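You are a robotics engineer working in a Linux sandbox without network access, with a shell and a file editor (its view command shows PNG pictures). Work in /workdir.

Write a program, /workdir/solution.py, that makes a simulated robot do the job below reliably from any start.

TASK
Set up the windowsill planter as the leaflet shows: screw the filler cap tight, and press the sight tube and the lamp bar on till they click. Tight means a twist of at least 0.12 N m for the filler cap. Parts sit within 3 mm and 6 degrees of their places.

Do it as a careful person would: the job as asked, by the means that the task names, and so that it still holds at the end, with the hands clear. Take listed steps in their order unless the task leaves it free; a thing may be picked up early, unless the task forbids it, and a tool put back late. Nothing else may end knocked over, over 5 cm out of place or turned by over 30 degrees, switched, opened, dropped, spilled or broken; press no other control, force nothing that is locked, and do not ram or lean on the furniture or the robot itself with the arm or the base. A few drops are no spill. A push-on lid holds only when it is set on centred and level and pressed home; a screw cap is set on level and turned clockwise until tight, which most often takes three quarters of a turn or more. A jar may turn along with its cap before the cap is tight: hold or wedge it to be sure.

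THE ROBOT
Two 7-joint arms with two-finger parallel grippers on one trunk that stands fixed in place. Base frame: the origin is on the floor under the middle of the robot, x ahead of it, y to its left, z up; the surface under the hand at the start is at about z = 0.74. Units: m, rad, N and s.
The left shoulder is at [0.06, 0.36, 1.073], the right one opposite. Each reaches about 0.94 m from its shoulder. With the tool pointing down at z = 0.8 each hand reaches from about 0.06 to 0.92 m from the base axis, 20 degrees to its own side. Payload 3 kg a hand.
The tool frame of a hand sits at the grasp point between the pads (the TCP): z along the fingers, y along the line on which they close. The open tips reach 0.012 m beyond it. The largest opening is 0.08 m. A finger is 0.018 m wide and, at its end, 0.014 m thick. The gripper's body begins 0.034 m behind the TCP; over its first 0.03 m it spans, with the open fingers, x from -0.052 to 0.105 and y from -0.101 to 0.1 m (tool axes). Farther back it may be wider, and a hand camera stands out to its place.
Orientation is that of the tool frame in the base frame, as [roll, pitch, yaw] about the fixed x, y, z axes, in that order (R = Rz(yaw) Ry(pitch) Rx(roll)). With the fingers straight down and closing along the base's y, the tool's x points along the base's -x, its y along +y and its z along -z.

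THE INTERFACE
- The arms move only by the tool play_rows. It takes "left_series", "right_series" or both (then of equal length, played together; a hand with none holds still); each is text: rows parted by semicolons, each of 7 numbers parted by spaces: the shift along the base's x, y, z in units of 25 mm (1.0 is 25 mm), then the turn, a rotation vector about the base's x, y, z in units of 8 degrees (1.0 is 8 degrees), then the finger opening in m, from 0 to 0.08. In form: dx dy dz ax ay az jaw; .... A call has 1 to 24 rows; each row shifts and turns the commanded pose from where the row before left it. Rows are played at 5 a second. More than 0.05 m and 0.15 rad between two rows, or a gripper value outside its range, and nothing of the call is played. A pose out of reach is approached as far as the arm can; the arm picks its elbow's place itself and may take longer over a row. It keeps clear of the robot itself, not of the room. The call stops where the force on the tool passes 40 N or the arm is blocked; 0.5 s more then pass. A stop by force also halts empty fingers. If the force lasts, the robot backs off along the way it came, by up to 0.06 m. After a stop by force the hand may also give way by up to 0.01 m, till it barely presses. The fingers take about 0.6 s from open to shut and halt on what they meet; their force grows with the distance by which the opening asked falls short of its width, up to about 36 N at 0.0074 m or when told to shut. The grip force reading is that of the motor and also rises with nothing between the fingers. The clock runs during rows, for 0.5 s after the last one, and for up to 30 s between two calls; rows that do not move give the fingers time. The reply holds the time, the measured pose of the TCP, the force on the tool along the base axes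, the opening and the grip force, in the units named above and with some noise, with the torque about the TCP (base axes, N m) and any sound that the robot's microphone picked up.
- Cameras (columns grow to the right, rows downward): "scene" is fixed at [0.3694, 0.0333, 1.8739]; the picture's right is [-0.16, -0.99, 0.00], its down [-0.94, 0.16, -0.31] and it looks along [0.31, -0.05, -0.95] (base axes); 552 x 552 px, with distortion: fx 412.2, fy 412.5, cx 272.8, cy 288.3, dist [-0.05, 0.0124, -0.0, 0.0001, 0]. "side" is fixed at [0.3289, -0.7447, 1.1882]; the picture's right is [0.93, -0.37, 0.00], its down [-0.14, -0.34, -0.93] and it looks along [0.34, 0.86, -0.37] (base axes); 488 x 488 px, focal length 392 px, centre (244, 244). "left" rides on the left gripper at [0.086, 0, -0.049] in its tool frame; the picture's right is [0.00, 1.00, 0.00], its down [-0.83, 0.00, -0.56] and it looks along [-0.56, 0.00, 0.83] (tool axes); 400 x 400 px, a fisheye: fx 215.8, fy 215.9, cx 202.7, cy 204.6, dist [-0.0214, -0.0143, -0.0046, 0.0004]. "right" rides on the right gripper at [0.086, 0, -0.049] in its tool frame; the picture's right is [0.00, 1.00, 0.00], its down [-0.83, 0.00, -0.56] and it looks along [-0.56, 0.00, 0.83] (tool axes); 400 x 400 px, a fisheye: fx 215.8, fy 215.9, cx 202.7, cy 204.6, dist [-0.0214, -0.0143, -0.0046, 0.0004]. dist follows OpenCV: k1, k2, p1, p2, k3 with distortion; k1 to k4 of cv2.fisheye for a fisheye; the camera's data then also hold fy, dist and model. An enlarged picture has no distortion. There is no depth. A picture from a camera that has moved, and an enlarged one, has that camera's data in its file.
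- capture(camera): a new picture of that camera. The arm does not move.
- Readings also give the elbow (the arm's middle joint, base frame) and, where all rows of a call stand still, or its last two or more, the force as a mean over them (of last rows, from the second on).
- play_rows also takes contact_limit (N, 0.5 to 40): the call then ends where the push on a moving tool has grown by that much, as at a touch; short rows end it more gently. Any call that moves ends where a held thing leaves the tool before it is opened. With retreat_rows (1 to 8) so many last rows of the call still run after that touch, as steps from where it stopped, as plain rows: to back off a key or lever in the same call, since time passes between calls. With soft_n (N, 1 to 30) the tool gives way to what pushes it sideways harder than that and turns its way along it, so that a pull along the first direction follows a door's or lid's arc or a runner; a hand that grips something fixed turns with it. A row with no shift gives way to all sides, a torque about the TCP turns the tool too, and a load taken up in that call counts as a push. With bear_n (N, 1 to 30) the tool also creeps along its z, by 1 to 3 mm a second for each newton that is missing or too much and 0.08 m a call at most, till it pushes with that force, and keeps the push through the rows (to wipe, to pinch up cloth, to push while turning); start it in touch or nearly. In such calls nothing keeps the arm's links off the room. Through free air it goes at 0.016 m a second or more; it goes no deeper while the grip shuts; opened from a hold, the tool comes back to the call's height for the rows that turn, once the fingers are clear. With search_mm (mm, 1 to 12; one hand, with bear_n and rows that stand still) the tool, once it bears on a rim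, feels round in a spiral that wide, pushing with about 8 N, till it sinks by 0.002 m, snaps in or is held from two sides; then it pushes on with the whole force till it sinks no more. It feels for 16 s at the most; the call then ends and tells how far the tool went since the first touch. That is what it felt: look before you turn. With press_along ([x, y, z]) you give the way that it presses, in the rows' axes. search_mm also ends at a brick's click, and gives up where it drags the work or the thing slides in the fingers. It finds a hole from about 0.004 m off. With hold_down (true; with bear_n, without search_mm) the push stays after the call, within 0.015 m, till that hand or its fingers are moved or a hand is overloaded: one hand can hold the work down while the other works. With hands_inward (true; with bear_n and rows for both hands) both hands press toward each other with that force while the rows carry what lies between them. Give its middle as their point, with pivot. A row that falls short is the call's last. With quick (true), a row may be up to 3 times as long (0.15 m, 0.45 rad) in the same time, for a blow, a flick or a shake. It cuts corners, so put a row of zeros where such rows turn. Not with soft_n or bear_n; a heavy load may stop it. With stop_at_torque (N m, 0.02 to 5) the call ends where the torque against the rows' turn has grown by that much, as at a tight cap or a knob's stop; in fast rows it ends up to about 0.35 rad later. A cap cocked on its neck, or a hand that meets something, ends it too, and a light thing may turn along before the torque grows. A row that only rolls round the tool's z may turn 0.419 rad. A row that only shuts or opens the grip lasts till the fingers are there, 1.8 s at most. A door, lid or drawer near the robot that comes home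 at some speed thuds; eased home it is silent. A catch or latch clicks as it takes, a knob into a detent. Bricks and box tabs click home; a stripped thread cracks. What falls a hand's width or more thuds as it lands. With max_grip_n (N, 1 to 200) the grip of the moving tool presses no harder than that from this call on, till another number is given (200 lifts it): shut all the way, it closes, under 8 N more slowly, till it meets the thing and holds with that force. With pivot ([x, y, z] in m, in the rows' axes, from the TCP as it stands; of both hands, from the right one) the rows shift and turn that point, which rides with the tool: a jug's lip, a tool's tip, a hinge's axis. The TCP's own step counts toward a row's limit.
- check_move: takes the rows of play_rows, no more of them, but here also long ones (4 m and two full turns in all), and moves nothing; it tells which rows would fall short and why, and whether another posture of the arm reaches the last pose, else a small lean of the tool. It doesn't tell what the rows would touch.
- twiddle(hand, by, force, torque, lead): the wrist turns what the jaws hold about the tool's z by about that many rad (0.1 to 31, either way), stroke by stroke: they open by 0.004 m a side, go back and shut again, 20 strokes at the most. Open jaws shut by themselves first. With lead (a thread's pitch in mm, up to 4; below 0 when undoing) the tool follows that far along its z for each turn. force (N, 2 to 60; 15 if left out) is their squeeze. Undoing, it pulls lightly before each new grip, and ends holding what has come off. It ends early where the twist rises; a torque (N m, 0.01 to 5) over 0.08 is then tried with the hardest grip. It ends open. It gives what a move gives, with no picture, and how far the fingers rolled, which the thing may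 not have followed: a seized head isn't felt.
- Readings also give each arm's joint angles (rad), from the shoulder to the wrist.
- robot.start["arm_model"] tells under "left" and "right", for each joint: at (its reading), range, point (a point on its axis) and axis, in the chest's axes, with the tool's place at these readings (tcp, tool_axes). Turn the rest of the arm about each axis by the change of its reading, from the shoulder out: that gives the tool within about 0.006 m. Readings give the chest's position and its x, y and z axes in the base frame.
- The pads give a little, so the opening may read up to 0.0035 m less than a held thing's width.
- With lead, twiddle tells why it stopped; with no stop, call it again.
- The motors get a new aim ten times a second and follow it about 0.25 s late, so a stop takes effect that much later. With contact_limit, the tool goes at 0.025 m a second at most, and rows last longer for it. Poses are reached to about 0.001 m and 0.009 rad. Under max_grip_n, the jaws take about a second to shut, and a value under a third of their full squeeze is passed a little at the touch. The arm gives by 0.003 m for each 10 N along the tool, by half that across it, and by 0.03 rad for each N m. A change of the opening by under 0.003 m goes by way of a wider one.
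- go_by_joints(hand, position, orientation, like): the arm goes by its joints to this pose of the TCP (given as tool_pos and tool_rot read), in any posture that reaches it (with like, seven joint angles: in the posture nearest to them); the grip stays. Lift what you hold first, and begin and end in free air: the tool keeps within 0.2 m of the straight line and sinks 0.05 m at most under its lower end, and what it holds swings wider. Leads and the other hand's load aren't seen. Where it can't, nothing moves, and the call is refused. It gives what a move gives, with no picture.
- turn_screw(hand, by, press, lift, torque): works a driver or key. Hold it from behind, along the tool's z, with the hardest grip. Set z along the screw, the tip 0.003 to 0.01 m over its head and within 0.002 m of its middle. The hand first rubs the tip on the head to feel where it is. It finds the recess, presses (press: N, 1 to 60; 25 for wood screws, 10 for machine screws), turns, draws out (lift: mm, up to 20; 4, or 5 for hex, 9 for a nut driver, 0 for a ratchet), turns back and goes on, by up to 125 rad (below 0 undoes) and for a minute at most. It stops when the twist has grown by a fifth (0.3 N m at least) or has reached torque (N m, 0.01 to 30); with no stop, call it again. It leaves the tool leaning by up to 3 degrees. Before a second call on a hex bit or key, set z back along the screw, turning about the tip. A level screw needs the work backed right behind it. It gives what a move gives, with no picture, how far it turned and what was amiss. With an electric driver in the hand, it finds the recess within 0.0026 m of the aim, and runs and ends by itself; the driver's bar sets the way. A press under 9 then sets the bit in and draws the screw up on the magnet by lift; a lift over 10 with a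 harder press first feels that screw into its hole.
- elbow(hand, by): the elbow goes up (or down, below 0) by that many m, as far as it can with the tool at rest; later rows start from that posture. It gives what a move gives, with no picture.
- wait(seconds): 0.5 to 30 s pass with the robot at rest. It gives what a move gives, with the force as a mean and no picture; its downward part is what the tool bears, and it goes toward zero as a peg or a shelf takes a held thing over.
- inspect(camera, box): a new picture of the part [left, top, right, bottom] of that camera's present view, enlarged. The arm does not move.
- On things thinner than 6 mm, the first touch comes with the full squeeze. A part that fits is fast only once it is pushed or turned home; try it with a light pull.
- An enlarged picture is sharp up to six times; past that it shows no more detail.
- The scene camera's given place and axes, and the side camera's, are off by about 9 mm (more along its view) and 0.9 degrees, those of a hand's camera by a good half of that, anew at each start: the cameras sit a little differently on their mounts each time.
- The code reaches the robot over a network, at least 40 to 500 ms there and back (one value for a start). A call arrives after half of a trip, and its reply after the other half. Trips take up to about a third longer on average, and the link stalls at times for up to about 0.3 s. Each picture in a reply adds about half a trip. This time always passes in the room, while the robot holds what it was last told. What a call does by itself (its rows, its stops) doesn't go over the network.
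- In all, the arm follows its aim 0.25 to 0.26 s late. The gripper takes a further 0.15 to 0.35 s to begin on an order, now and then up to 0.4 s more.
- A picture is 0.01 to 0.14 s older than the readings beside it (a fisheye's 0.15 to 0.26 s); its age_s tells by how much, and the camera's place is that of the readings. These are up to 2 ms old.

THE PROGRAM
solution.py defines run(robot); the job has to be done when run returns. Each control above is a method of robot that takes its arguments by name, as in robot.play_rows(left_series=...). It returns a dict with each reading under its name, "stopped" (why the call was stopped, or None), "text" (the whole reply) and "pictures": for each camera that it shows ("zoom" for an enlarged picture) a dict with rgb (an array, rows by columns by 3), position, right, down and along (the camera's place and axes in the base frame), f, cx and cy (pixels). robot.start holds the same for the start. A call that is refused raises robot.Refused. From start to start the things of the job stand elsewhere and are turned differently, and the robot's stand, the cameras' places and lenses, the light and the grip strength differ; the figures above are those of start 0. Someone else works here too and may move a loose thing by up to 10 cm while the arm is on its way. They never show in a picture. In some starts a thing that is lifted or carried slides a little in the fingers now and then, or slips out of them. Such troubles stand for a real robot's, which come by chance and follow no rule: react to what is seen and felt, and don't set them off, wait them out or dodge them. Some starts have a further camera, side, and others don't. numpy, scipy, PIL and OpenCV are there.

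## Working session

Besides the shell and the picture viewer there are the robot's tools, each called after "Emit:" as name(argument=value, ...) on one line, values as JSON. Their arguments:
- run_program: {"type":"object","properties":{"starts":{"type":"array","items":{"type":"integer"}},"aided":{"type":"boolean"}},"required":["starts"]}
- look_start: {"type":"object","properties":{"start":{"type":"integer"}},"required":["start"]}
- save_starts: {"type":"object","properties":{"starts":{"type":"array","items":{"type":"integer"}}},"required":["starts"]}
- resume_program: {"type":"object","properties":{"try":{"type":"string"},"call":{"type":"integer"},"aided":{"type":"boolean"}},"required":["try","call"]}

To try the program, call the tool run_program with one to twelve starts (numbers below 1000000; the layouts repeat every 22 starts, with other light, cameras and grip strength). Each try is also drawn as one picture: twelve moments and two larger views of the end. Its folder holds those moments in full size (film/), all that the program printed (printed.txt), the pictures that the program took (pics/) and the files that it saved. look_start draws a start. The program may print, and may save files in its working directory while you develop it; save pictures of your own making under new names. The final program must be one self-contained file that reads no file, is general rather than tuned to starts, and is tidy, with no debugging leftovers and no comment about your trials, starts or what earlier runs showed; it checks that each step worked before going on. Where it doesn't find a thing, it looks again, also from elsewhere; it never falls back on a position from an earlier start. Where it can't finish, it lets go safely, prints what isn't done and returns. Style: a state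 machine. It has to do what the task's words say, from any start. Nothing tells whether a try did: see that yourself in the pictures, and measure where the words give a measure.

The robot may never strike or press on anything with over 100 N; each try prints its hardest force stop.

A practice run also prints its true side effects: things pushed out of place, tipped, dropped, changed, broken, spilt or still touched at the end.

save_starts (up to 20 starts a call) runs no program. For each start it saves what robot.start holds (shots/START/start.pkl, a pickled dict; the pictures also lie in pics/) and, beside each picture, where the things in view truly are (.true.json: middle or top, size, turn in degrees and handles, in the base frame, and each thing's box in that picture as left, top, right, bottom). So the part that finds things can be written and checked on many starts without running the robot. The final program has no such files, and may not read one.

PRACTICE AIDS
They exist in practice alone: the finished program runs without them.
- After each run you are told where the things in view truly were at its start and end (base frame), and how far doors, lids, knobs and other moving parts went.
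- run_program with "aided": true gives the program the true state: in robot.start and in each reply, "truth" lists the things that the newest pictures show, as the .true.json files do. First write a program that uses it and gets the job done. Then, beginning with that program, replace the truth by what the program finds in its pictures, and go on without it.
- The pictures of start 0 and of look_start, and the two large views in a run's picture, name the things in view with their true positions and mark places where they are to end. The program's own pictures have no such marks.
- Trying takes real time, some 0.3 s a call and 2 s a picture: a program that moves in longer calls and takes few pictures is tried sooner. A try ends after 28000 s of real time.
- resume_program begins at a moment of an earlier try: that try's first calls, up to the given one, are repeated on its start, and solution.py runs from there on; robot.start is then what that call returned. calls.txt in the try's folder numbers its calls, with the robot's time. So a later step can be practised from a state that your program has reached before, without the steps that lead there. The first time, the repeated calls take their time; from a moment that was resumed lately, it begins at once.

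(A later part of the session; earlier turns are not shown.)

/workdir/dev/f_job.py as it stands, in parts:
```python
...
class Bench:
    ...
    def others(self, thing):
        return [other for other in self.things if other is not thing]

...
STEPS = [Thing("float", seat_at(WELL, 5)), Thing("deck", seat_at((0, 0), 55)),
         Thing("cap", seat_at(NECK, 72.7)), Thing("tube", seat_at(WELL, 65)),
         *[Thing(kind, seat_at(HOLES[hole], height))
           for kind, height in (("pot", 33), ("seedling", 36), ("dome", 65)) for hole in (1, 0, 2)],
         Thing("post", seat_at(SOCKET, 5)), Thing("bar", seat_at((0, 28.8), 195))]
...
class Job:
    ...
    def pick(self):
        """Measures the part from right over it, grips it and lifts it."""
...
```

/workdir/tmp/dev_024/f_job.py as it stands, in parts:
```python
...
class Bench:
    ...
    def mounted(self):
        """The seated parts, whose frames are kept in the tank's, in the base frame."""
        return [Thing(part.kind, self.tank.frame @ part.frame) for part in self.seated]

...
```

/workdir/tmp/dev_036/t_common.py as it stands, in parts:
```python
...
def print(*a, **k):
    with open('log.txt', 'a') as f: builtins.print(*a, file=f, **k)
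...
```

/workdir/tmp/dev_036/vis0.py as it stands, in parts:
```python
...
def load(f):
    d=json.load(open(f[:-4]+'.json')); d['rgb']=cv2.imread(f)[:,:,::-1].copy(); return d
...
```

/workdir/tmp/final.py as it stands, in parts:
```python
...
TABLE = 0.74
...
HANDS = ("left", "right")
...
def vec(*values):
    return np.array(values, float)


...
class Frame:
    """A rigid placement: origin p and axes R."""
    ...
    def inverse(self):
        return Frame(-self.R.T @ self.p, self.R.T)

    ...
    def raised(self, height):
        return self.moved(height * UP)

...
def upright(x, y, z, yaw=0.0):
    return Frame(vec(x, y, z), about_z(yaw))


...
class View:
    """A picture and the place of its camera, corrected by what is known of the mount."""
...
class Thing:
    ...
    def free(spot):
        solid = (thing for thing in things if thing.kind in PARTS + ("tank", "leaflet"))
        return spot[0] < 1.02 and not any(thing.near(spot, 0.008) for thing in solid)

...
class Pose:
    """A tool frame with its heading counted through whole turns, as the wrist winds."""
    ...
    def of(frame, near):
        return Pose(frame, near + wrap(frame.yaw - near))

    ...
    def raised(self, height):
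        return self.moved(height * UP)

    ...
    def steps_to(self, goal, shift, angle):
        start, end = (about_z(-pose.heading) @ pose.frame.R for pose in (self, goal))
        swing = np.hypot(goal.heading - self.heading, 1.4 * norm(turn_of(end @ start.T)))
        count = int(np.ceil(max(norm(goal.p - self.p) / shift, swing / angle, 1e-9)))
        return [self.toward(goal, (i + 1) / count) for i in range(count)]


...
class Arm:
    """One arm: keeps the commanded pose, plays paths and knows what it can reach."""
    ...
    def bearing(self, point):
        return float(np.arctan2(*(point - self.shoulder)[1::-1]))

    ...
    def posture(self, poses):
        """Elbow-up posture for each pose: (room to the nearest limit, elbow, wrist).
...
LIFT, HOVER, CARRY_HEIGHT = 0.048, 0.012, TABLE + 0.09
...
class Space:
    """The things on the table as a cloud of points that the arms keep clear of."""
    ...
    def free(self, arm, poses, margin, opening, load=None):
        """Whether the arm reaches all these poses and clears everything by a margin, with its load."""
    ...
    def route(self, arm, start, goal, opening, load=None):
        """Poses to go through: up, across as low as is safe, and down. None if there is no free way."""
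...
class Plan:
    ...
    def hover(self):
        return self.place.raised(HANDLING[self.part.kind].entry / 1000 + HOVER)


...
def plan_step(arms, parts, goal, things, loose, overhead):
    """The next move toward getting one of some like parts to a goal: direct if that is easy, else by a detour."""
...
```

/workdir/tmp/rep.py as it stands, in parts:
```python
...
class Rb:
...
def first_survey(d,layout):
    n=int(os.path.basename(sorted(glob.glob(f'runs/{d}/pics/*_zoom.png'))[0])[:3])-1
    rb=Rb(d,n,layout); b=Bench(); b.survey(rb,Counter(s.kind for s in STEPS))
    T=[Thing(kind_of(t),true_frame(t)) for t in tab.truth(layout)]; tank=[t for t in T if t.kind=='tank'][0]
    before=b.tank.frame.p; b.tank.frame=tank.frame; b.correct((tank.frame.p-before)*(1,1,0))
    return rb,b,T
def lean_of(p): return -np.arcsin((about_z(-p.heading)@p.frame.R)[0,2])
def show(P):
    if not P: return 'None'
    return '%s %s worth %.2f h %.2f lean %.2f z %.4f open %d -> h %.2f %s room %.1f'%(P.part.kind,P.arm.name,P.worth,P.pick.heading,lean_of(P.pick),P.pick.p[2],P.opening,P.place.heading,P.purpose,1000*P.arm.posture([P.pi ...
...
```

Emit:
run_program(starts=[131,133,134,135,136,137,138,139,140,141,142,146])

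```text
start 131: the program ran to its end; ended at 863 s after 490 calls; force stops 0; side effects: none; picture: runs/036_start131/film.png
truly, at the start (base frame, m): planter tank middle [0.641, -0.025, 0.77], turned -3.0 degrees; level float middle [0.508, 0.096, 0.78], turned 179.0 degrees; planter deck middle [0.652, 0.463, 0.756], turned -3.0 degrees; net pot middle [0.641, 0.107, 0.761], turned 92.0 degrees; seedling middle [0.52, -0.308, 0.778], turned 96.0 degrees; seedling dome middle [0.546, -0.199, 0.776], turned 136.0 degrees; net pot middle [0.669, 0.336, 0.765], turned 35.0 degrees; seedling middle [0.451, -0.032, 0.774], turned 105.0 degrees; seedling dome middle [0.403, -0.188, 0.772], turned 169.0 degrees; net pot middle [0.461, 0.214, 0.761], turned 160.0 degrees; seedling middle [0.66, -0.141, 0.774], turned -176.0 degrees; seedling dome middle [0.885, -0.285, 0.772], turned -148.0 degrees; lamp post middle [0.787, -0.32, 0.845], turned -90.0 degrees; sight tube middle [0.721, 0.102, 0.765], turned -171.0 degrees; filler cap middle [0.586, 0.208, 0.748], turned 170.0 degrees; lamp bar middle [0.662, -0.346, 0.753], turned 0.0 degrees
truly, at the end (base frame, m): planter tank middle [0.641, -0.022, 0.77], turned -3.0 degrees; level float middle [0.515, -0.036, 0.785], turned 136.0 degrees; planter deck middle [0.64, -0.033, 0.807], turned -3.0 degrees; net pot middle [0.64, -0.04, 0.794], turned 59.0 degrees; seedling middle [0.569, -0.038, 0.81], turned 103.0 degrees; seedling dome middle [0.57, -0.037, 0.837], turned 143.0 degrees; net pot middle [0.71, -0.046, 0.794], turned 1.0 degrees; seedling middle [0.641, -0.041, 0.81], turned 41.0 degrees; seedling dome middle [0.64, -0.041, 0.837], turned 166.0 degrees; net pot middle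 [0.57, -0.037, 0.794], turned 176.0 degrees; seedling middle [0.71, -0.046, 0.81], turned 151.0 degrees; seedling dome middle [0.709, -0.047, 0.837], turned -131.0 degrees; lamp post middle [0.645, 0.035, 0.847], turned -93.0 degrees; sight tube middle [0.516, -0.035, 0.83], turned -153.0 degrees; filler cap middle [0.764, -0.048, 0.813], turned 143.0 degrees; lamp bar middle [0.643, -0.01, 0.943], turned -3.0 degrees
The planter is set up.

start 133: the program ran to its end; ended at 871 s after 463 calls; force stops 0; side effects: none; picture: runs/036_start133/film.png
truly, at the start (base frame, m): planter tank middle [0.664, 0.136, 0.77], turned -92.0 degrees; level float middle [0.482, 0.288, 0.78], turned 41.0 degrees; planter deck middle [0.667, 0.513, 0.756], turned 0.0 degrees; net pot middle [0.679, 0.349, 0.765], turned -6.0 degrees; seedling middle [0.515, -0.007, 0.774], turned 87.0 degrees; seedling dome middle [0.362, -0.034, 0.772], turned -158.0 degrees; net pot middle [0.77, 0.391, 0.765], turned 67.0 degrees; seedling middle [0.634, -0.138, 0.778], turned 125.0 degrees; seedling dome middle [0.793, -0.014, 0.772], turned 35.0 degrees; net pot middle [0.787, 0.192, 0.761], turned 119.0 degrees; seedling middle [0.812, -0.297, 0.778], turned -77.0 degrees; seedling dome middle [0.452, 0.002, 0.772], turned 91.0 degrees; lamp post middle [0.787, -0.22, 0.845], turned -90.0 degrees; sight tube middle [0.522, 0.081, 0.765], turned 10.0 degrees; filler cap middle [0.46, 0.166, 0.748], turned -110.0 degrees; lamp bar middle [0.662, -0.246, 0.753], turned 0.0 degrees
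truly, at the end (base frame, m): planter tank middle [0.665, 0.134, 0.77], turned -91.0 degrees; level float middle [0.648, 0.259, 0.785], turned -40.0 degrees; planter deck middle [0.653, 0.134, 0.807], turned -91.0 degrees; net pot middle [0.644, 0.064, 0.794], turned -17.0 degrees; seedling middle [0.646, 0.133, 0.81], turned 114.0 degrees; seedling dome middle [0.646, 0.133, 0.837], turned -173.0 degrees; net pot middle [0.647, 0.203, 0.794], turned -25.0 degrees; seedling middle [0.646, 0.203, 0.81], turned 93.0 degrees; seedling dome middle [0.643, 0.064, 0.837], turned 33.0 degrees; net pot middle [0.646, 0.133, 0.794], turned 107.0 degrees; seedling middle [0.644, 0.064, 0.81], turned -8.0 degrees; seedling dome middle [0.646, 0.203, 0.837], turned 110.0 degrees; lamp post middle [0.722, 0.133, 0.847], turned -1.0 degrees; sight tube middle [0.648, 0.258, 0.83], turned 139.0 degrees; filler cap middle [0.642, 0.01, 0.813], turned -105.0 degrees; lamp bar middle [0.677, 0.134, 0.943], turned -92.0 degrees
The planter is set up.

start 134: the program ran to its end; ended at 823 s after 454 calls; force stops 0; side effects: none; picture: runs/036_start134/film.png
truly, at the start (base frame, m): planter tank middle [0.657, 0.085, 0.77], turned -90.0 degrees; level float middle [0.511, 0.165, 0.78], turned -166.0 degrees; planter deck middle [0.667, 0.463, 0.756], turned 0.0 degrees; net pot middle [0.412, 0.264, 0.761], turned 159.0 degrees; seedling middle [0.424, -0.092, 0.774], turned -166.0 degrees; seedling dome middle [0.459, -0.254, 0.772], turned 83.0 degrees; net pot middle [0.627, 0.319, 0.765], turned 167.0 degrees; seedling middle [0.417, -0.188, 0.774], turned 175.0 degrees; seedling dome middle [0.662, -0.147, 0.776], turned -90.0 degrees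; net pot middle [0.781, 0.151, 0.761], turned 107.0 degrees; seedling middle [0.813, -0.162, 0.778], turned -92.0 degrees; seedling dome middle [0.788, 0.056, 0.772], turned -141.0 degrees; lamp post middle [0.787, -0.27, 0.845], turned -90.0 degrees; sight tube middle [0.51, 0.04, 0.765], turned 82.0 degrees; filler cap middle [0.556, 0.336, 0.752], turned -148.0 degrees; lamp bar middle [0.662, -0.296, 0.753], turned 0.0 degrees
truly, at the end (base frame, m): planter tank middle [0.661, 0.082, 0.77], turned -90.0 degrees; level float middle [0.64, 0.206, 0.785], turned 135.0 degrees; planter deck middle [0.648, 0.081, 0.807], turned -90.0 degrees; net pot middle [0.641, 0.012, 0.794], turned 109.0 degrees; seedling middle [0.641, 0.152, 0.81], turned 174.0 degrees; seedling dome middle [0.641, 0.151, 0.837], turned 123.0 degrees; net pot middle [0.641, 0.151, 0.794], turned 108.0 degrees; seedling middle [0.641, 0.082, 0.81], turned -144.0 degrees; seedling dome middle [0.64, 0.012, 0.837], turned -80.0 degrees; net pot middle [0.64, 0.081, 0.794], turned 107.0 degrees; seedling middle [0.64, 0.011, 0.81], turned -63.0 degrees; seedling dome middle [0.64, 0.081, 0.837], turned -31.0 degrees; lamp post middle [0.718, 0.082, 0.847], turned 0.0 degrees; sight tube middle [0.641, 0.206, 0.83], turned 92.0 degrees; filler cap middle [0.64, -0.042, 0.813], turned -162.0 degrees; lamp bar middle [0.673, 0.082, 0.943], turned -90.0 degrees
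The planter is set up.

start 135: the program ran to its end; ended at 933 s after 454 calls; force stops 0; side effects: none; picture: runs/036_start135/film.png
truly, at the start (base frame, m): planter tank middle [0.659, 0.047, 0.77], turned -89.0 degrees; level float middle [0.507, 0.184, 0.78], turned -93.0 degrees; planter deck middle [0.648, 0.441, 0.756], turned 3.0 degrees; net pot middle [0.59, 0.278, 0.765], turned -105.0 degrees; seedling middle [0.574, -0.176, 0.778], turned 169.0 degrees; seedling dome middle [0.791, 0.011, 0.772], turned 80.0 degrees; net pot middle [0.806, 0.088, 0.761], turned -91.0 degrees; seedling middle [0.34, -0.224, 0.774], turned 72.0 degrees; seedling dome middle [0.495, -0.03, 0.772], turned -108.0 degrees; net pot middle [0.732, 0.309, 0.765], turned 97.0 degrees; seedling middle [0.487, -0.142, 0.774], turned 52.0 degrees; seedling dome middle [0.784, -0.074, 0.772], turned 156.0 degrees; lamp post middle [0.787, -0.32, 0.845], turned -90.0 degrees; sight tube middle [0.463, 0.138, 0.765], turned 91.0 degrees; filler cap middle [0.787, 0.19, 0.748], turned -112.0 degrees; lamp bar middle [0.662, -0.346, 0.753], turned 0.0 degrees
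truly, at the end (base frame, m): planter tank middle [0.661, 0.046, 0.77], turned -89.0 degrees; level float middle [0.638, 0.17, 0.785], turned -52.0 degrees; planter deck middle [0.648, 0.046, 0.807], turned -89.0 degrees; net pot middle [0.641, -0.023, 0.794], turned -165.0 degrees; seedling middle [0.64, -0.023, 0.81], turned 180.0 degrees; seedling dome middle [0.639, 0.114, 0.837], turned 90.0 degrees; net pot middle [0.641, 0.046, 0.794], turned 40.0 degrees; seedling middle [0.639, 0.046, 0.81], turned 113.0 degrees; seedling dome middle [0.642, -0.023, 0.837], turned -117.0 degrees; net pot middle [0.64, 0.115, 0.794], turned 18.0 degrees; seedling middle [0.64, 0.115, 0.81], turned 33.0 degrees; seedling dome middle [0.641, 0.047, 0.837], turned 167.0 degrees; lamp post middle [0.718, 0.047, 0.847], turned 91.0 degrees; sight tube middle [0.639, 0.17, 0.83], turned 102.0 degrees; filler cap middle [0.642, -0.078, 0.813], turned -115.0 degrees; lamp bar middle [0.673, 0.047, 0.943], turned -89.0 degrees
The planter is set up.

start 136: the program ran to its end; ended at 1210 s after 635 calls; force stops 0; side effects: none; picture: runs/036_start136/film.png
truly, at the start (base frame, m): planter tank middle [0.513, 0.139, 0.77], turned -48.0 degrees; level float middle [0.765, 0.421, 0.784], turned 112.0 degrees; planter deck middle [0.667, 0.513, 0.756], turned 0.0 degrees; net pot middle [0.557, 0.388, 0.765], turned -126.0 degrees; seedling middle [0.817, -0.178, 0.778], turned -143.0 degrees; seedling dome middle [0.437, -0.164, 0.772], turned -136.0 degrees; net pot middle [0.67, 0.41, 0.765], turned -90.0 degrees; seedling middle [0.535, -0.136, 0.778], turned 4.0 degrees; seedling dome middle [0.766, 0.128, 0.772], turned -83.0 degrees;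 net pot middle [0.761, 0.243, 0.761], turned 24.0 degrees; seedling middle [0.741, 0.06, 0.774], turned -70.0 degrees; seedling dome middle [0.643, -0.127, 0.776], turned -124.0 degrees; lamp post middle [0.787, -0.22, 0.845], turned -90.0 degrees; sight tube middle [0.627, 0.357, 0.769], turned -90.0 degrees; filler cap middle [0.803, 0.359, 0.752], turned -20.0 degrees; lamp bar middle [0.662, -0.246, 0.753], turned 0.0 degrees
truly, at the end (base frame, m): planter tank middle [0.515, 0.141, 0.77], turned -48.0 degrees; level float middle [0.416, 0.219, 0.785], turned 64.0 degrees; planter deck middle [0.506, 0.133, 0.807], turned -48.0 degrees; net pot middle [0.547, 0.075, 0.794], turned -156.0 degrees; seedling middle [0.547, 0.076, 0.81], turned 110.0 degrees; seedling dome middle [0.502, 0.128, 0.837], turned -124.0 degrees; net pot middle [0.453, 0.179, 0.794], turned -137.0 degrees; seedling middle [0.452, 0.179, 0.81], turned 16.0 degrees; seedling dome middle [0.453, 0.18, 0.837], turned -88.0 degrees; net pot middle [0.501, 0.128, 0.794], turned 56.0 degrees; seedling middle [0.501, 0.128, 0.81], turned -58.0 degrees; seedling dome middle [0.547, 0.075, 0.837], turned -172.0 degrees; lamp post middle [0.79, -0.217, 0.845], turned -91.0 degrees; sight tube middle [0.417, 0.219, 0.83], turned -107.0 degrees; filler cap middle [0.584, 0.036, 0.813], turned -40.0 degrees; lamp bar middle [0.665, -0.244, 0.753], turned 0.0 degrees
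Setback: stopped in row 19 (left hand): the held thing left the tool; the commanded pose is now the measured one
Setback: a pose was out of reach
Setback: a pose was out of reach
Setback: a pose was out of reach
Setback: a pose was out of reach
Setback: a pose was out of reach
Setback: a pose was out of reach
Setback: a pose was out of reach
Setback: a pose was out of reach
Not done: seat the post, seat the bar

start 137: the program ran to its end; ended at 897 s after 482 calls; force stops 0; side effects: none; picture: runs/036_start137/film.png
truly, at the start (base frame, m): planter tank middle [0.464, 0.036, 0.77], turned 50.0 degrees; level float middle [0.681, 0.247, 0.784], turned -124.0 degrees; planter deck middle [0.667, 0.413, 0.756], turned 0.0 degrees; net pot middle [0.585, 0.31, 0.765], turned -90.0 degrees; seedling middle [0.442, -0.274, 0.774], turned -164.0 degrees; seedling dome middle [0.747, -0.031, 0.772], turned 78.0 degrees; net pot middle [0.67, 0.31, 0.765], turned -90.0 degrees; seedling middle [0.6, -0.256, 0.778], turned -91.0 degrees; seedling dome middle [0.657, -0.194, 0.776], turned -91.0 degrees; net pot middle [0.775, 0.282, 0.765], turned 37.0 degrees; seedling middle [0.683, -0.255, 0.778], turned -173.0 degrees; seedling dome middle [0.768, 0.108, 0.772], turned 130.0 degrees; lamp post middle [0.779, -0.321, 0.845], turned -91.0 degrees; sight tube middle [0.418, 0.255, 0.765], turned 111.0 degrees; filler cap middle [0.67, 0.062, 0.748], turned 120.0 degrees; lamp bar middle [0.653, -0.344, 0.753], turned -1.0 degrees
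truly, at the end (base frame, m): planter tank middle [0.464, 0.036, 0.77], turned 50.0 degrees; level float middle [0.399, -0.072, 0.785], turned 115.0 degrees; planter deck middle [0.474, 0.029, 0.807], turned 50.0 degrees; net pot middle [0.525, 0.078, 0.794], turned -80.0 degrees; seedling middle [0.481, 0.025, 0.81], turned -164.0 degrees; seedling dome middle [0.48, 0.024, 0.837], turned 88.0 degrees; net pot middle [0.435, -0.028, 0.794], turned -40.0 degrees; seedling middle [0.524, 0.076, 0.81], turned -62.0 degrees; seedling dome middle [0.525, 0.077, 0.837], turned -72.0 degrees; net pot middle [0.48, 0.024, 0.794], turned 27.0 degrees; seedling middle [0.434, -0.029, 0.81], turned -124.0 degrees; seedling dome middle [0.434, -0.027, 0.837], turned 108.0 degrees; lamp post middle [0.42, 0.074, 0.847], turned -40.0 degrees; sight tube middle [0.4, -0.071, 0.83], turned 83.0 degrees; filler cap middle [0.56, 0.118, 0.813], turned -74.0 degrees; lamp bar middle [0.455, 0.045, 0.943], turned 50.0 degrees
The planter is set up.

start 138: the program ran to its end; ended at 1088 s after 514 calls; force stops 0; side effects: none; picture: runs/036_start138/film.png
truly, at the start (base frame, m): planter tank middle [0.707, 0.085, 0.77], turned -90.0 degrees; level float middle [0.72, 0.298, 0.784], turned 173.0 degrees; planter deck middle [0.717, 0.463, 0.756], turned 0.0 degrees; net pot middle [0.526, 0.207, 0.761], turned -146.0 degrees; seedling middle [0.548, 0.029, 0.774], turned -93.0 degrees; seedling dome middle [0.837, -0.06, 0.772], turned -178.0 degrees; net pot middle [0.568, 0.112, 0.761], turned 99.0 degrees; seedling middle [0.484, -0.033, 0.774], turned 1.0 degrees; seedling dome middle [0.572, -0.154, 0.776], turned 57.0 degrees; net pot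 middle [0.836, 0.097, 0.761], turned 150.0 degrees; seedling middle [0.857, 0.014, 0.774], turned 33.0 degrees; seedling dome middle [0.772, -0.202, 0.776], turned 68.0 degrees; lamp post middle [0.811, -0.298, 0.845], turned -94.0 degrees; sight tube middle [0.821, 0.179, 0.765], turned -76.0 degrees; filler cap middle [0.768, 0.355, 0.752], turned -73.0 degrees; lamp bar middle [0.684, -0.315, 0.753], turned -4.0 degrees
truly, at the end (base frame, m): planter tank middle [0.708, 0.083, 0.77], turned -90.0 degrees; level float middle [0.688, 0.207, 0.785], turned 94.0 degrees; planter deck middle [0.696, 0.084, 0.807], turned -90.0 degrees; net pot middle [0.688, 0.153, 0.794], turned 144.0 degrees; seedling middle [0.688, 0.152, 0.81], turned -80.0 degrees; seedling dome middle [0.687, 0.083, 0.837], turned 113.0 degrees; net pot middle [0.686, 0.014, 0.794], turned 59.0 degrees; seedling middle [0.686, 0.082, 0.81], turned 21.0 degrees; seedling dome middle [0.687, 0.152, 0.837], turned 77.0 degrees; net pot middle [0.687, 0.083, 0.794], turned -51.0 degrees; seedling middle [0.686, 0.015, 0.81], turned 143.0 degrees; seedling dome middle [0.685, 0.014, 0.837], turned 108.0 degrees; lamp post middle [0.766, 0.082, 0.847], turned -90.0 degrees; sight tube middle [0.688, 0.208, 0.83], turned -76.0 degrees; filler cap middle [0.687, -0.04, 0.813], turned -97.0 degrees; lamp bar middle [0.721, 0.083, 0.943], turned -90.0 degrees
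Setback: the pot is not where it was
Setback: stopped in row 2 (left hand): the held thing left the tool; the commanded pose is now the measured one
The planter is set up.

start 139: the program ran to its end; ended at 877 s after 457 calls; force stops 0; side effects: none; picture: runs/036_start139/film.png
truly, at the start (base frame, m): planter tank middle [0.506, 0.078, 0.77], turned 125.0 degrees; level float middle [0.638, 0.36, 0.784], turned 149.0 degrees; planter deck middle [0.667, 0.463, 0.756], turned 0.0 degrees; net pot middle [0.539, 0.359, 0.765], turned -3.0 degrees; seedling middle [0.786, -0.052, 0.774], turned -126.0 degrees; seedling dome middle [0.593, -0.155, 0.776], turned 86.0 degrees; net pot middle [0.735, 0.3, 0.765], turned 154.0 degrees; seedling middle [0.61, -0.393, 0.774], turned 161.0 degrees; seedling dome middle [0.785, 0.093, 0.772], turned 128.0 degrees; net pot middle [0.805, 0.301, 0.765], turned 2.0 degrees; seedling middle [0.726, -0.166, 0.778], turned -35.0 degrees; seedling dome middle [0.704, 0.16, 0.772], turned 88.0 degrees; lamp post middle [0.787, -0.27, 0.845], turned -90.0 degrees; sight tube middle [0.466, 0.278, 0.765], turned 2.0 degrees; filler cap middle [0.773, 0.193, 0.748], turned 144.0 degrees; lamp bar middle [0.662, -0.296, 0.753], turned 0.0 degrees
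truly, at the end (base frame, m): planter tank middle [0.507, 0.075, 0.77], turned 125.0 degrees; level float middle [0.595, -0.016, 0.785], turned 93.0 degrees; planter deck middle [0.518, 0.082, 0.807], turned 125.0 degrees; net pot middle [0.525, 0.087, 0.794], turned 11.0 degrees; seedling middle [0.563, 0.028, 0.81], turned 169.0 degrees; seedling dome middle [0.483, 0.144, 0.837], turned 101.0 degrees; net pot middle [0.483, 0.145, 0.794], turned 134.0 degrees; seedling middle [0.484, 0.144, 0.81], turned -114.0 degrees; seedling dome middle [0.563, 0.029, 0.837], turned 112.0 degrees; net pot middle [0.563, 0.029, 0.794], turned -24.0 degrees; seedling middle [0.524, 0.086, 0.81], turned 9.0 degrees; seedling dome middle [0.524, 0.087, 0.837], turned 83.0 degrees; lamp post middle [0.46, 0.042, 0.847], turned -55.0 degrees; sight tube middle [0.595, -0.015, 0.83], turned 26.0 degrees; filler cap middle [0.454, 0.189, 0.813], turned -116.0 degrees; lamp bar middle [0.497, 0.068, 0.943], turned 125.0 degrees
The planter is set up.

start 140: the program ran to its end; ended at 959 s after 506 calls; force stops 0; side effects: none; picture: runs/036_start140/film.png
truly, at the start (base frame, m): planter tank middle [0.657, 0.135, 0.77], turned -90.0 degrees; level float middle [0.673, 0.437, 0.784], turned 13.0 degrees; planter deck middle [0.656, 0.533, 0.756], turned 1.0 degrees; net pot middle [0.787, 0.271, 0.761], turned -172.0 degrees; seedling middle [0.419, -0.01, 0.774], turned -33.0 degrees; seedling dome middle [0.796, 0.047, 0.772], turned 87.0 degrees; net pot middle [0.489, 0.15, 0.761], turned 116.0 degrees; seedling middle [0.534, 0.017, 0.774], turned -164.0 degrees; seedling dome middle [0.392, -0.152, 0.772], turned -157.0 degrees; net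 pot middle [0.59, 0.384, 0.765], turned 13.0 degrees; seedling middle [0.849, -0.196, 0.774], turned 48.0 degrees; seedling dome middle [0.795, -0.099, 0.776], turned 167.0 degrees; lamp post middle [0.787, -0.22, 0.845], turned -90.0 degrees; sight tube middle [0.804, 0.117, 0.765], turned -67.0 degrees; filler cap middle [0.474, 0.295, 0.748], turned -15.0 degrees; lamp bar middle [0.662, -0.246, 0.753], turned 0.0 degrees
truly, at the end (base frame, m): planter tank middle [0.659, 0.134, 0.77], turned -89.0 degrees; level float middle [0.637, 0.258, 0.785], turned -86.0 degrees; planter deck middle [0.647, 0.134, 0.807], turned -90.0 degrees; net pot middle [0.64, 0.135, 0.794], turned 179.0 degrees; seedling middle [0.639, 0.134, 0.81], turned -11.0 degrees; seedling dome middle [0.64, 0.135, 0.837], turned -123.0 degrees; net pot middle [0.638, 0.204, 0.794], turned 57.0 degrees; seedling middle [0.638, 0.204, 0.81], turned 156.0 degrees; seedling dome middle [0.637, 0.205, 0.837], turned -116.0 degrees; net pot middle [0.639, 0.064, 0.794], turned -56.0 degrees; seedling middle [0.639, 0.064, 0.81], turned -84.0 degrees; seedling dome middle [0.639, 0.063, 0.837], turned 177.0 degrees; lamp post middle [0.716, 0.134, 0.847], turned 91.0 degrees; sight tube middle [0.638, 0.258, 0.83], turned -106.0 degrees; filler cap middle [0.64, 0.01, 0.813], turned -28.0 degrees; lamp bar middle [0.671, 0.134, 0.943], turned -90.0 degrees
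Setback: the deck has left the fingers
The planter is set up.

start 141: the program ran to its end; ended at 967 s after 467 calls; force stops 0; side effects: none; picture: runs/036_start141/film.png
truly, at the start (base frame, m): planter tank middle [0.661, 0.109, 0.77], turned -90.0 degrees; level float middle [0.422, 0.29, 0.78], turned 44.0 degrees; planter deck middle [0.641, 0.507, 0.756], turned 0.0 degrees; net pot middle [0.541, 0.354, 0.765], turned -48.0 degrees; seedling middle [0.415, -0.061, 0.774], turned -163.0 degrees; seedling dome middle [0.549, -0.165, 0.776], turned 158.0 degrees; net pot middle [0.456, 0.157, 0.761], turned -74.0 degrees; seedling middle [0.534, 0.144, 0.774], turned -80.0 degrees; seedling dome middle [0.662, -0.147, 0.776], turned -90.0 degrees; net pot middle [0.792, 0.183, 0.761], turned 108.0 degrees; seedling middle [0.909, -0.172, 0.774], turned 23.0 degrees; seedling dome middle [0.776, -0.18, 0.776], turned -66.0 degrees; lamp post middle [0.787, -0.27, 0.845], turned -90.0 degrees; sight tube middle [0.503, -0.003, 0.765], turned -106.0 degrees; filler cap middle [0.527, 0.245, 0.748], turned 64.0 degrees; lamp bar middle [0.662, -0.296, 0.753], turned 0.0 degrees
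truly, at the end (base frame, m): planter tank middle [0.665, 0.107, 0.77], turned -90.0 degrees; level float middle [0.645, 0.232, 0.785], turned -36.0 degrees; planter deck middle [0.653, 0.107, 0.807], turned -91.0 degrees; net pot middle [0.644, 0.037, 0.794], turned -119.0 degrees; seedling middle [0.645, 0.178, 0.81], turned 174.0 degrees; seedling dome middle [0.646, 0.108, 0.837], turned 178.0 degrees; net pot middle [0.646, 0.176, 0.794], turned -125.0 degrees; seedling middle [0.644, 0.107, 0.81], turned -80.0 degrees; seedling dome middle [0.644, 0.037, 0.837], turned -80.0 degrees; net pot middle [0.645, 0.107, 0.794], turned 108.0 degrees; seedling middle [0.643, 0.038, 0.81], turned 102.0 degrees; seedling dome middle [0.647, 0.177, 0.837], turned 84.0 degrees; lamp post middle [0.722, 0.107, 0.847], turned -90.0 degrees; sight tube middle [0.646, 0.231, 0.83], turned -95.0 degrees; filler cap middle [0.643, -0.017, 0.813], turned 79.0 degrees; lamp bar middle [0.677, 0.107, 0.943], turned -91.0 degrees
The planter is set up.

start 142: the program ran to its end; ended at 826 s after 437 calls; force stops 0; side effects: none; picture: runs/036_start142/film.png
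truly, at the start (base frame, m): planter tank middle [0.657, 0.035, 0.77], turned -90.0 degrees; level float middle [0.456, 0.217, 0.78], turned 55.0 degrees; planter deck middle [0.667, 0.413, 0.756], turned 0.0 degrees; net pot middle [0.484, 0.14, 0.761], turned -156.0 degrees; seedling middle [0.518, -0.093, 0.774], turned 131.0 degrees; seedling dome middle [0.424, -0.033, 0.772], turned 163.0 degrees; net pot middle [0.779, 0.124, 0.761], turned 76.0 degrees; seedling middle [0.806, -0.234, 0.778], turned -115.0 degrees; seedling dome middle [0.442, -0.256, 0.772], turned 49.0 degrees; net pot middle [0.784, 0.256, 0.765], turned -56.0 degrees; seedling middle [0.768, -0.005, 0.774], turned -134.0 degrees; seedling dome middle [0.788, -0.108, 0.772], turned -165.0 degrees; lamp post middle [0.787, -0.32, 0.845], turned -90.0 degrees; sight tube middle [0.492, 0.064, 0.765], turned 132.0 degrees; filler cap middle [0.548, 0.312, 0.752], turned 51.0 degrees; lamp bar middle [0.662, -0.346, 0.753], turned 0.0 degrees
truly, at the end (base frame, m): planter tank middle [0.658, 0.034, 0.77], turned -90.0 degrees; level float middle [0.637, 0.157, 0.785], turned 85.0 degrees; planter deck middle [0.647, 0.035, 0.807], turned -90.0 degrees; net pot middle [0.638, 0.034, 0.794], turned -145.0 degrees; seedling middle [0.639, 0.104, 0.81], turned 112.0 degrees; seedling dome middle [0.638, 0.105, 0.837], turned 163.0 degrees; net pot middle [0.639, 0.105, 0.794], turned 136.0 degrees; seedling middle [0.639, -0.037, 0.81], turned -95.0 degrees; seedling dome middle [0.64, -0.036, 0.837], turned 60.0 degrees; net pot middle [0.64, -0.036, 0.794], turned -115.0 degrees; seedling middle [0.638, 0.035, 0.81], turned 16.0 degrees; seedling dome middle [0.639, 0.034, 0.837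], turned -154.0 degrees; lamp post middle [0.716, 0.034, 0.847], turned -90.0 degrees; sight tube middle [0.638, 0.159, 0.83], turned 143.0 degrees; filler cap middle [0.64, -0.089, 0.813], turned 28.0 degrees; lamp bar middle [0.671, 0.033, 0.943], turned -90.0 degrees
The planter is set up.

start 146: the program ran to its end; ended at 1007 s after 527 calls; force stops 0; side effects: none; picture: runs/036_start146/film.png
truly, at the start (base frame, m): planter tank middle [0.757, 0.035, 0.77], turned -90.0 degrees; level float middle [0.565, -0.003, 0.78], turned -108.0 degrees; planter deck middle [0.759, 0.421, 0.756], turned 0.0 degrees; net pot middle [0.638, 0.032, 0.761], turned 86.0 degrees; seedling middle [0.639, -0.031, 0.774], turned -116.0 degrees; seedling dome middle [0.884, -0.025, 0.772], turned -111.0 degrees; net pot middle [0.568, 0.18, 0.761], turned -63.0 degrees; seedling middle [0.582, -0.095, 0.774], turned 54.0 degrees; seedling dome middle [0.502, -0.173, 0.772], turned 165.0 degrees; net pot middle [0.687, 0.266, 0.765], turned -27.0 degrees; seedling middle [0.645, -0.105, 0.774], turned 24.0 degrees; seedling dome middle [0.768, -0.226, 0.776], turned -117.0 degrees; lamp post middle [0.887, -0.32, 0.845], turned -90.0 degrees; sight tube middle [0.482, 0.203, 0.765], turned -147.0 degrees; filler cap middle [0.863, 0.179, 0.748], turned 85.0 degrees; lamp bar middle [0.762, -0.346, 0.753], turned 0.0 degrees
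truly, at the end (base frame, m): planter tank middle [0.741, 0.034, 0.77], turned -90.0 degrees; level float middle [0.721, 0.158, 0.785], turned -159.0 degrees; planter deck middle [0.729, 0.034, 0.807], turned -91.0 degrees; net pot middle [0.721, -0.036, 0.794], turned 26.0 degrees; seedling middle [0.72, -0.036, 0.81], turned -127.0 degrees; seedling dome middle [0.721, -0.036, 0.837], turned 169.0 degrees; net pot middle [0.722, 0.033, 0.794], turned -64.0 degrees; seedling middle [0.722, 0.034, 0.81], turned 74.0 degrees; seedling dome middle [0.722, 0.034, 0.837], turned -176.0 degrees; net pot middle [0.722, 0.104, 0.794], turned -98.0 degrees; seedling middle [0.721, 0.105, 0.81], turned -46.0 degrees; seedling dome middle [0.722, 0.105, 0.837], turned 83.0 degrees; lamp post middle [0.799, 0.034, 0.847], turned -90.0 degrees; sight tube middle [0.722, 0.158, 0.83], turned -148.0 degrees; filler cap middle [0.72, -0.09, 0.813], turned 112.0 degrees; lamp bar middle [0.754, 0.034, 0.943], turned -90.0 degrees
Setback: the deck is not where it was
Setback: the deck is not where it was
The planter is set up.
```

```bash
cd /workdir; for s in 136 146; do echo == $s; ls runs/036_start$s/pics/*.png | xargs -n1 basename | sed 's/.png//;s/_zoom/z/;s/_left/l/;s/_right/r/;s/_scene/SCENE/' | tr '\n' ' ' | cut -c150- | cut -c1-$([ $s = 146 ] && echo 300 || echo 1500); echo; done; sed -n '455,520p' runs/036_start136/calls.txt | awk '{printf "%s(%s)%s ", $1,$2,substr($4,1,1)}'
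```

```text
== 136
0z 068l 071z 079z 082l 084l 087l 096l 098l 105l 107l 110z 118l 120z 125z 128l 220z 222l 224l 226z 234l 236z 247l 249z 256l 259z 265z 267l 269z 277l 279z 284z 286l 289z 299SCENE 300z 301z 302z 303z 304z 305z 307r 310l 311z 312z 313z 314z 317l 318z 319z 320z 321z 323l 324z 325z 326z 327z 329l 330z 331z 332z 333z 336r 337z 338z 339z 340z 342r 343z 344z 345z 346z 349r 350z 351z 352z 353z 355r 356z 357z 358z 359z 360z 362r 364z 369l 371z 379l 381z 386z 389l 391z 398l 400z 407z 411r 413z 422r 424z 432z 434r 436z 443r 445z 451z 456l 458z 465l 467z 473z 476l 478z 485l 487z 492z 495r 497z 510SCENE 511z 512z 513z 514z 515z 516z 518r 520r 522z 535SCENE 536z 537z 538z 539z 540z 541z 543r 545r 547z 561SCENE 562z 563z 564z 565z 566z 567z 569r 571r 573z 587SCENE 588z 589z 590z 591z 592z 593z 595r 597r 599z 612SCENE 613z 614z 615z 616z 617z 618z 620r 622r 624z 637SCENE 638z 639z 640z 641z 642z 643z 645r 647r 649z 661SCENE 662z 663z 664z 665z 666z 667z 669r 671r 673z 

== 146
1z 071l 073z 080z 083l 085l 087l 091SCENE 092z 093z 094z 095z 096z 097z 100r 103l 106l 108l 111SCENE 112z 113z 114z 115z 116z 117z 120r 123l 126l 128l 137l 139l 145l 148l 151l 153l 162l 165l 167z 175l 178z 184z 187l 300z 302l 305l 307z 314l 316z 327l 329z 336l 338z 345z 347l 349z 356l 358z 364z 366l

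455(830.8)p 456(832.0)p 457(833.7)p 458(837.2)p 459(841.9)p 460(845.5)p 461(846.7)p 462(848.3)p 463(852.8)p 464(852.9)c 465(853.1)i 466(853.3)i 467(853.5)i 468(853.6)i 469(853.8)i 470(854.0)i 471(864.2)p 472(864.3)c 473(871.9)p 474(872.0)c 475(874.6)p 476(874.8)i 477(876.2)p 478(878.6)p 479(879.6)p 480(880.8)p 481(882.5)p 482(886.1)p 483(890.8)p 484(894.4)p 485(895.6)p 486(897.2)p 487(901.7)p 488(901.8)c 489(902.0)i 490(902.2)i 491(902.4)i 492(902.5)i 493(902.7)i 494(902.9)i 495(913.7)p 496(913.8)c 497(921.5)p 498(921.6)c 499(924.3)p 500(924.4)i 501(926.0)p 502(927.0)p 503(929.4)p 504(930.4)p 505(931.6)p 506(933.3)p 507(936.7)p 508(941.4)p 509(945.0)p 510(946.2)p 511(947.9)p 512(953.1)p 513(953.2)c 514(953.4)i 515(953.6)i 516(953.8)i 517(954.0)i 518(954.1)i 519(954.3)i 520(966.0)p 
```

View /workdir/runs/036_start136/film.png

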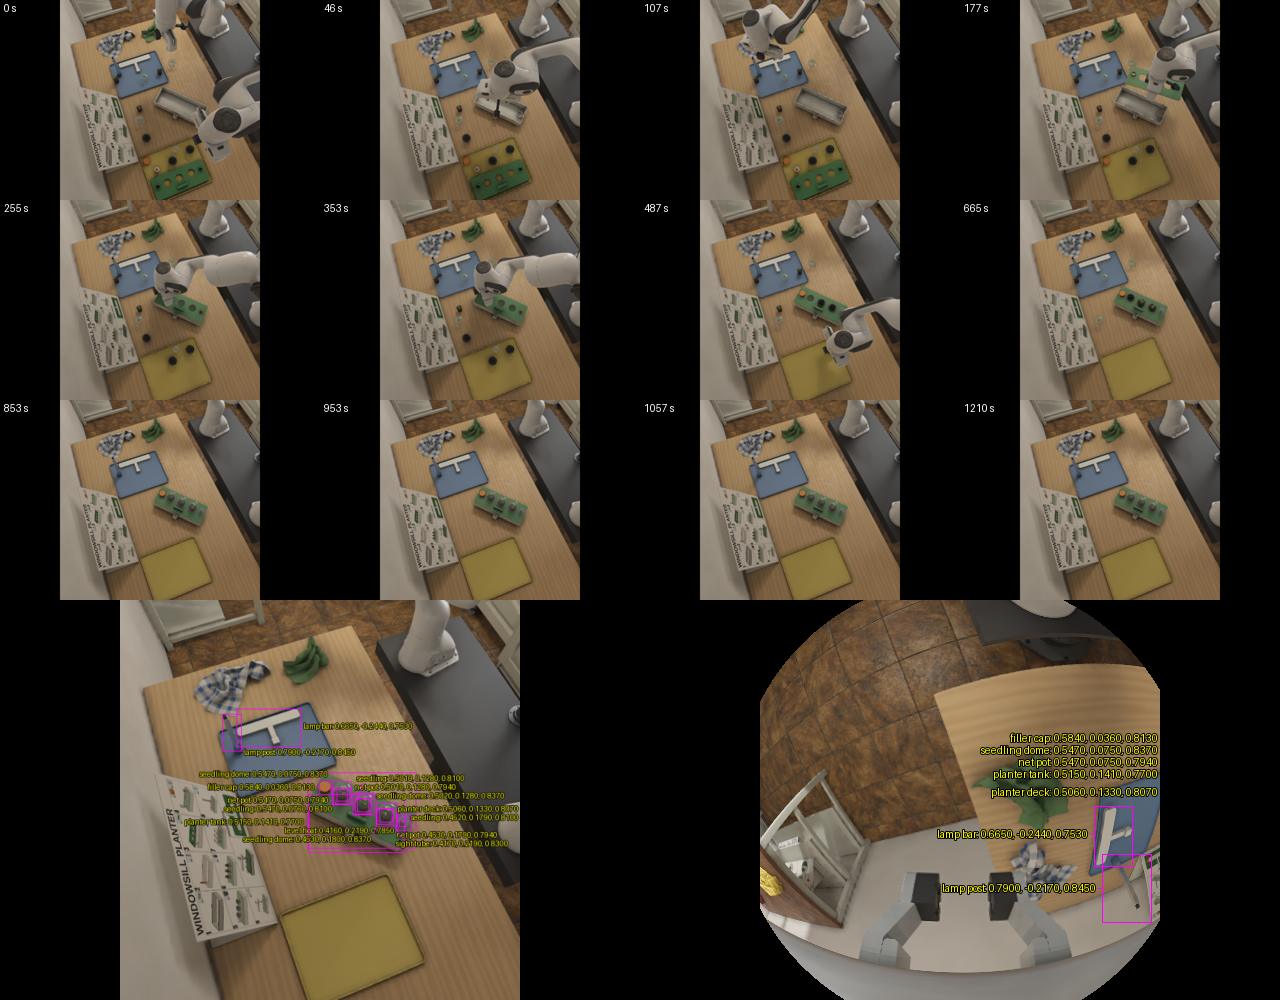

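```bash
cd /workdir; export OMP_NUM_THREADS=1; cat > tmp/r6.py <<'E'
exec(open('/workdir/tmp/rep.py').read())
s=136; d=f'036_start{s}'; rb,b,T=first_survey(d,s%22); arms=[Arm(rb,h) for h in HANDS][::-1]; a=arms[0]
print('shoulder',a.shoulder)
for n in (497,522,547,573,599,624,649,673):
    j=load(f'runs/{d}/pics/{n-2}_right.png'); t=View(j).given@a.eye.inverse(); print(n,'sight h %.2f'%t.yaw,'cam at pick',load(f'runs/{d}/pics/{n}_zoom.png')['position'])
b.tank.frame=upright(.515,.141,TABLE,np.radians(-48))@Frame(vec(0,-.0126,0))
for st in STEPS[:-2]:
    p=[t for t in b.loose if t.kind==st.kind][0]; b.loose.remove(p); b.mounted.append(Thing(st.kind,b.tank.frame@st.frame))
post=[t for t in b.loose if t.kind=='post'][0]; post.frame=upright(.787,-.22,.744,post.frame.yaw); goal=b.tank.frame@STEPS[-2].frame
out=[]
for k in range(3):
    P=plan_step(arms,[post],goal,b.things,b.loose,b.overhead); print(show(P))
    S=Space(b.others(post)); peek=P.hover.raised(.04); ok=S.free(a,[peek],.012,16,P.load); g=peek if ok else P.hover
    st=P.pick.raised(LIFT); way=S.route(a,st,g,16,P.load); poses=[st]
    for w in way: poses+=poses[-1].steps_to(w,.14/5,.14)
    print(ok,[1000*w.p for w in way],np.round(1000*a.posture(poses)[0],1))
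    out.append([(w.p.tolist(),w.heading,float(lean_of(w))) for w in [st]+way]); a.mishaps.append(g)
json.dump(out,open('tmp/ways.json','w'))
E
timeout 250 python3 tmp/r6.py
```

```text
shoulder [ 0.06 -0.36  1.07]
497 sight h 0.03 cam at pick [0.7013, -0.2202, 1.0174]
522 sight h 0.08 cam at pick [0.7, -0.2131, 1.0126]
547 sight h -0.05 cam at pick [0.7042, -0.2169, 1.0176]
573 sight h 0.15 cam at pick [0.702, -0.2237, 1.0121]
599 sight h -0.06 cam at pick [0.7052, -0.2175, 1.0145]
624 sight h 0.01 cam at pick [0.7023, -0.2167, 1.0148]
649 sight h 0.14 cam at pick [0.7043, -0.2188, 1.0131]
673 sight h 0.01 cam at pick [0.7045, -0.2155, 1.0133]
post right worth 3.06 h 0.00 lean -0.00 z 0.9223 open 29 -> h 0.73 seat room 30.0
True [array([ 787. , -220. , 1025.3]), array([ 559.14,  180.75, 1025.3 ]), array([ 559.14,  180.75, 1025.3 ])] [30. 30. 30. 30. 30. 30. 30. 30. 30. 30. 30. 30. 30. 30. 30. 30. 30. 30. 30. 30. 30.]
post right worth 3.01 h 0.00 lean -0.00 z 0.9223 open 29 -> h 2.30 seat room 30.0
True [array([ 787. , -220. , 1025.3]), array([ 559.14,  180.75, 1025.3 ]), array([ 559.14,  180.75, 1025.3 ])] [30. 30. 30. 30. 30. 30. 30. 30. 30. 30. 30. 30. 30. 30. 30. 30. 30. 30. 30. 30. 30.]
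post right worth 2.94 h 0.00 lean -0.00 z 0.9223 open 29 -> h 3.87 seat room 30.0
True [array([ 787. , -220. , 1025.3]), array([ 559.14,  180.75, 1025.3 ]), array([ 559.14,  180.75, 1025.3 ])] [30. 30. 30. 30. 30. 30. 30. 30. 30. 30. 30. 30. 30. 30. 30. 30. 30. 30. 30. 30. 30. 30. 30. 30. 30. 30. 30. 30. 30. 30. 30. 30.]
```

Emit:
save_starts(starts=[136])

```text
shots/136: start.pkl, pics/000_scene.true.json, pics/000_right.true.json, pics/000_left.true.json, pics/000_side.true.json
```

```bash
cd /workdir; ls runs/036_start136/film; python3 - <<'E'
from PIL import Image
d='runs/036_start136/pics/'
ims=[Image.open(d+f).convert('RGB') for f in '004_scene.png 299_scene.png 510_scene.png'.split()]
W=Image.new('RGB',(552*3,552))
for i,im in enumerate(ims): W.paste(im.resize((552,552)),(552*i,0))
W.save('tmp/v.png')
import pickle
S=pickle.load(open('shots/136/start.pkl','rb')); print(S['chest position'],S['arm_model']['right']['point'][0],S['arm_model']['left']['point'][0],S['arm_model']['right']['range'],S['right_joint angles'],S['right_tool_pos'])
S=pickle.load(open('shots/4/start.pkl','rb')); print(S['chest position'],S['arm_model']['right']['point'][0])
E
cat > tmp/p1.py <<'E'
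exec(open('/workdir/tmp/rep.py').read())
rb=Rb('none',0,136); out=[]
for f in sorted(glob.glob('runs/036_start136/pics/*.png')):
    n=int(os.path.basename(f)[:3]); h=f.split('_')[-1][:-4]
    if h in HANDS and 300<n<500:
        a=Arm(rb,h); t=View(load(f)).given@a.eye.inverse(); p=Pose.of(t,a.bearing(t.p)); out.append((n,h,np.round(t.p,3).tolist(),round(p.heading,2),round(float(lean_of(p)),2)))
print(out)
E
timeout 100 python3 tmp/p1.py
```

```text
00_0s.png
01_46s.png
02_107s.png
03_177s.png
04_255s.png
05_353s.png
06_487s.png
07_665s.png
08_853s.png
09_953s.png
10_1057s.png
11_1210s.png
[0.0002, -0.0001, 1.073] [0.06, -0.36, 0.0] [0.06, 0.36, 0.0] [[-2.86234, 2.86234], [-1.72788, 1.72788], [-2.86234, 2.86234], [0.10472, 3.03687], [-2.86234, 2.86234], [-0.57596, 3.12414], [-3.64774, 2.07694]] [0.38, -0.115, 0.096, 2.217, 0.012, 1.04, 0.468] [0.5099, -0.1264, 1.0661]
[0.0, -0.0, 1.073] [0.06, -0.36, 0.0]
[(307, 'right', [0.751, -0.23, 1.007], 0.19, 0.1), (310, 'left', [0.359, 0.489, 0.992], 0.41, -0.1), (317, 'left', [0.652, 0.51, 0.992], 0.25, -0.1), (323, 'left', [0.648, 0.272, 0.992], -0.14, -0.1), (329, 'left', [0.352, 0.285, 1.022], -0.24, -0.1), (336, 'right', [0.373, -0.139, 0.99], 0.62, -0.1), (342, 'right', [0.658, -0.11, 0.989], 0.4, -0.1), (349, 'right', [0.646, -0.353, 0.99], 0.01, -0.1), (355, 'right', [0.346, -0.354, 1.02], 0.02, -0.1), (362, 'right', [0.753, -0.227, 1.005], 0.2, 0.1), (369, 'left', [0.727, 0.06, 0.896], 0.0, 0.1), (379, 'left', [0.495, 0.123, 0.923], 0.41, -0.0), (389, 'left', [0.524, -0.133, 0.898], -0.7, 0.1), (398, 'left', [0.452, 0.179, 0.922], -0.48, 0.01), (411, 'right', [0.819, -0.19, 0.986], 1.93, 0.1), (422, 'right', [0.548, 0.076, 0.924], 0.05, 0.5), (434, 'right', [0.427, -0.169, 0.887], 0.52, 0.1), (443, 'right', [0.5, 0.127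, 0.964], 0.73, 0.01), (456, 'left', [0.755, 0.133, 0.887], -0.35, 0.1), (465, 'left', [0.454, 0.182, 0.967], -0.47, 0.01), (476, 'left', [0.635, -0.119, 0.889], -0.7, 0.11), (485, 'left', [0.546, 0.077, 0.963], -1.54, 0.01), (495, 'right', [0.749, -0.22, 1.007], 0.03, 0.1)]
```

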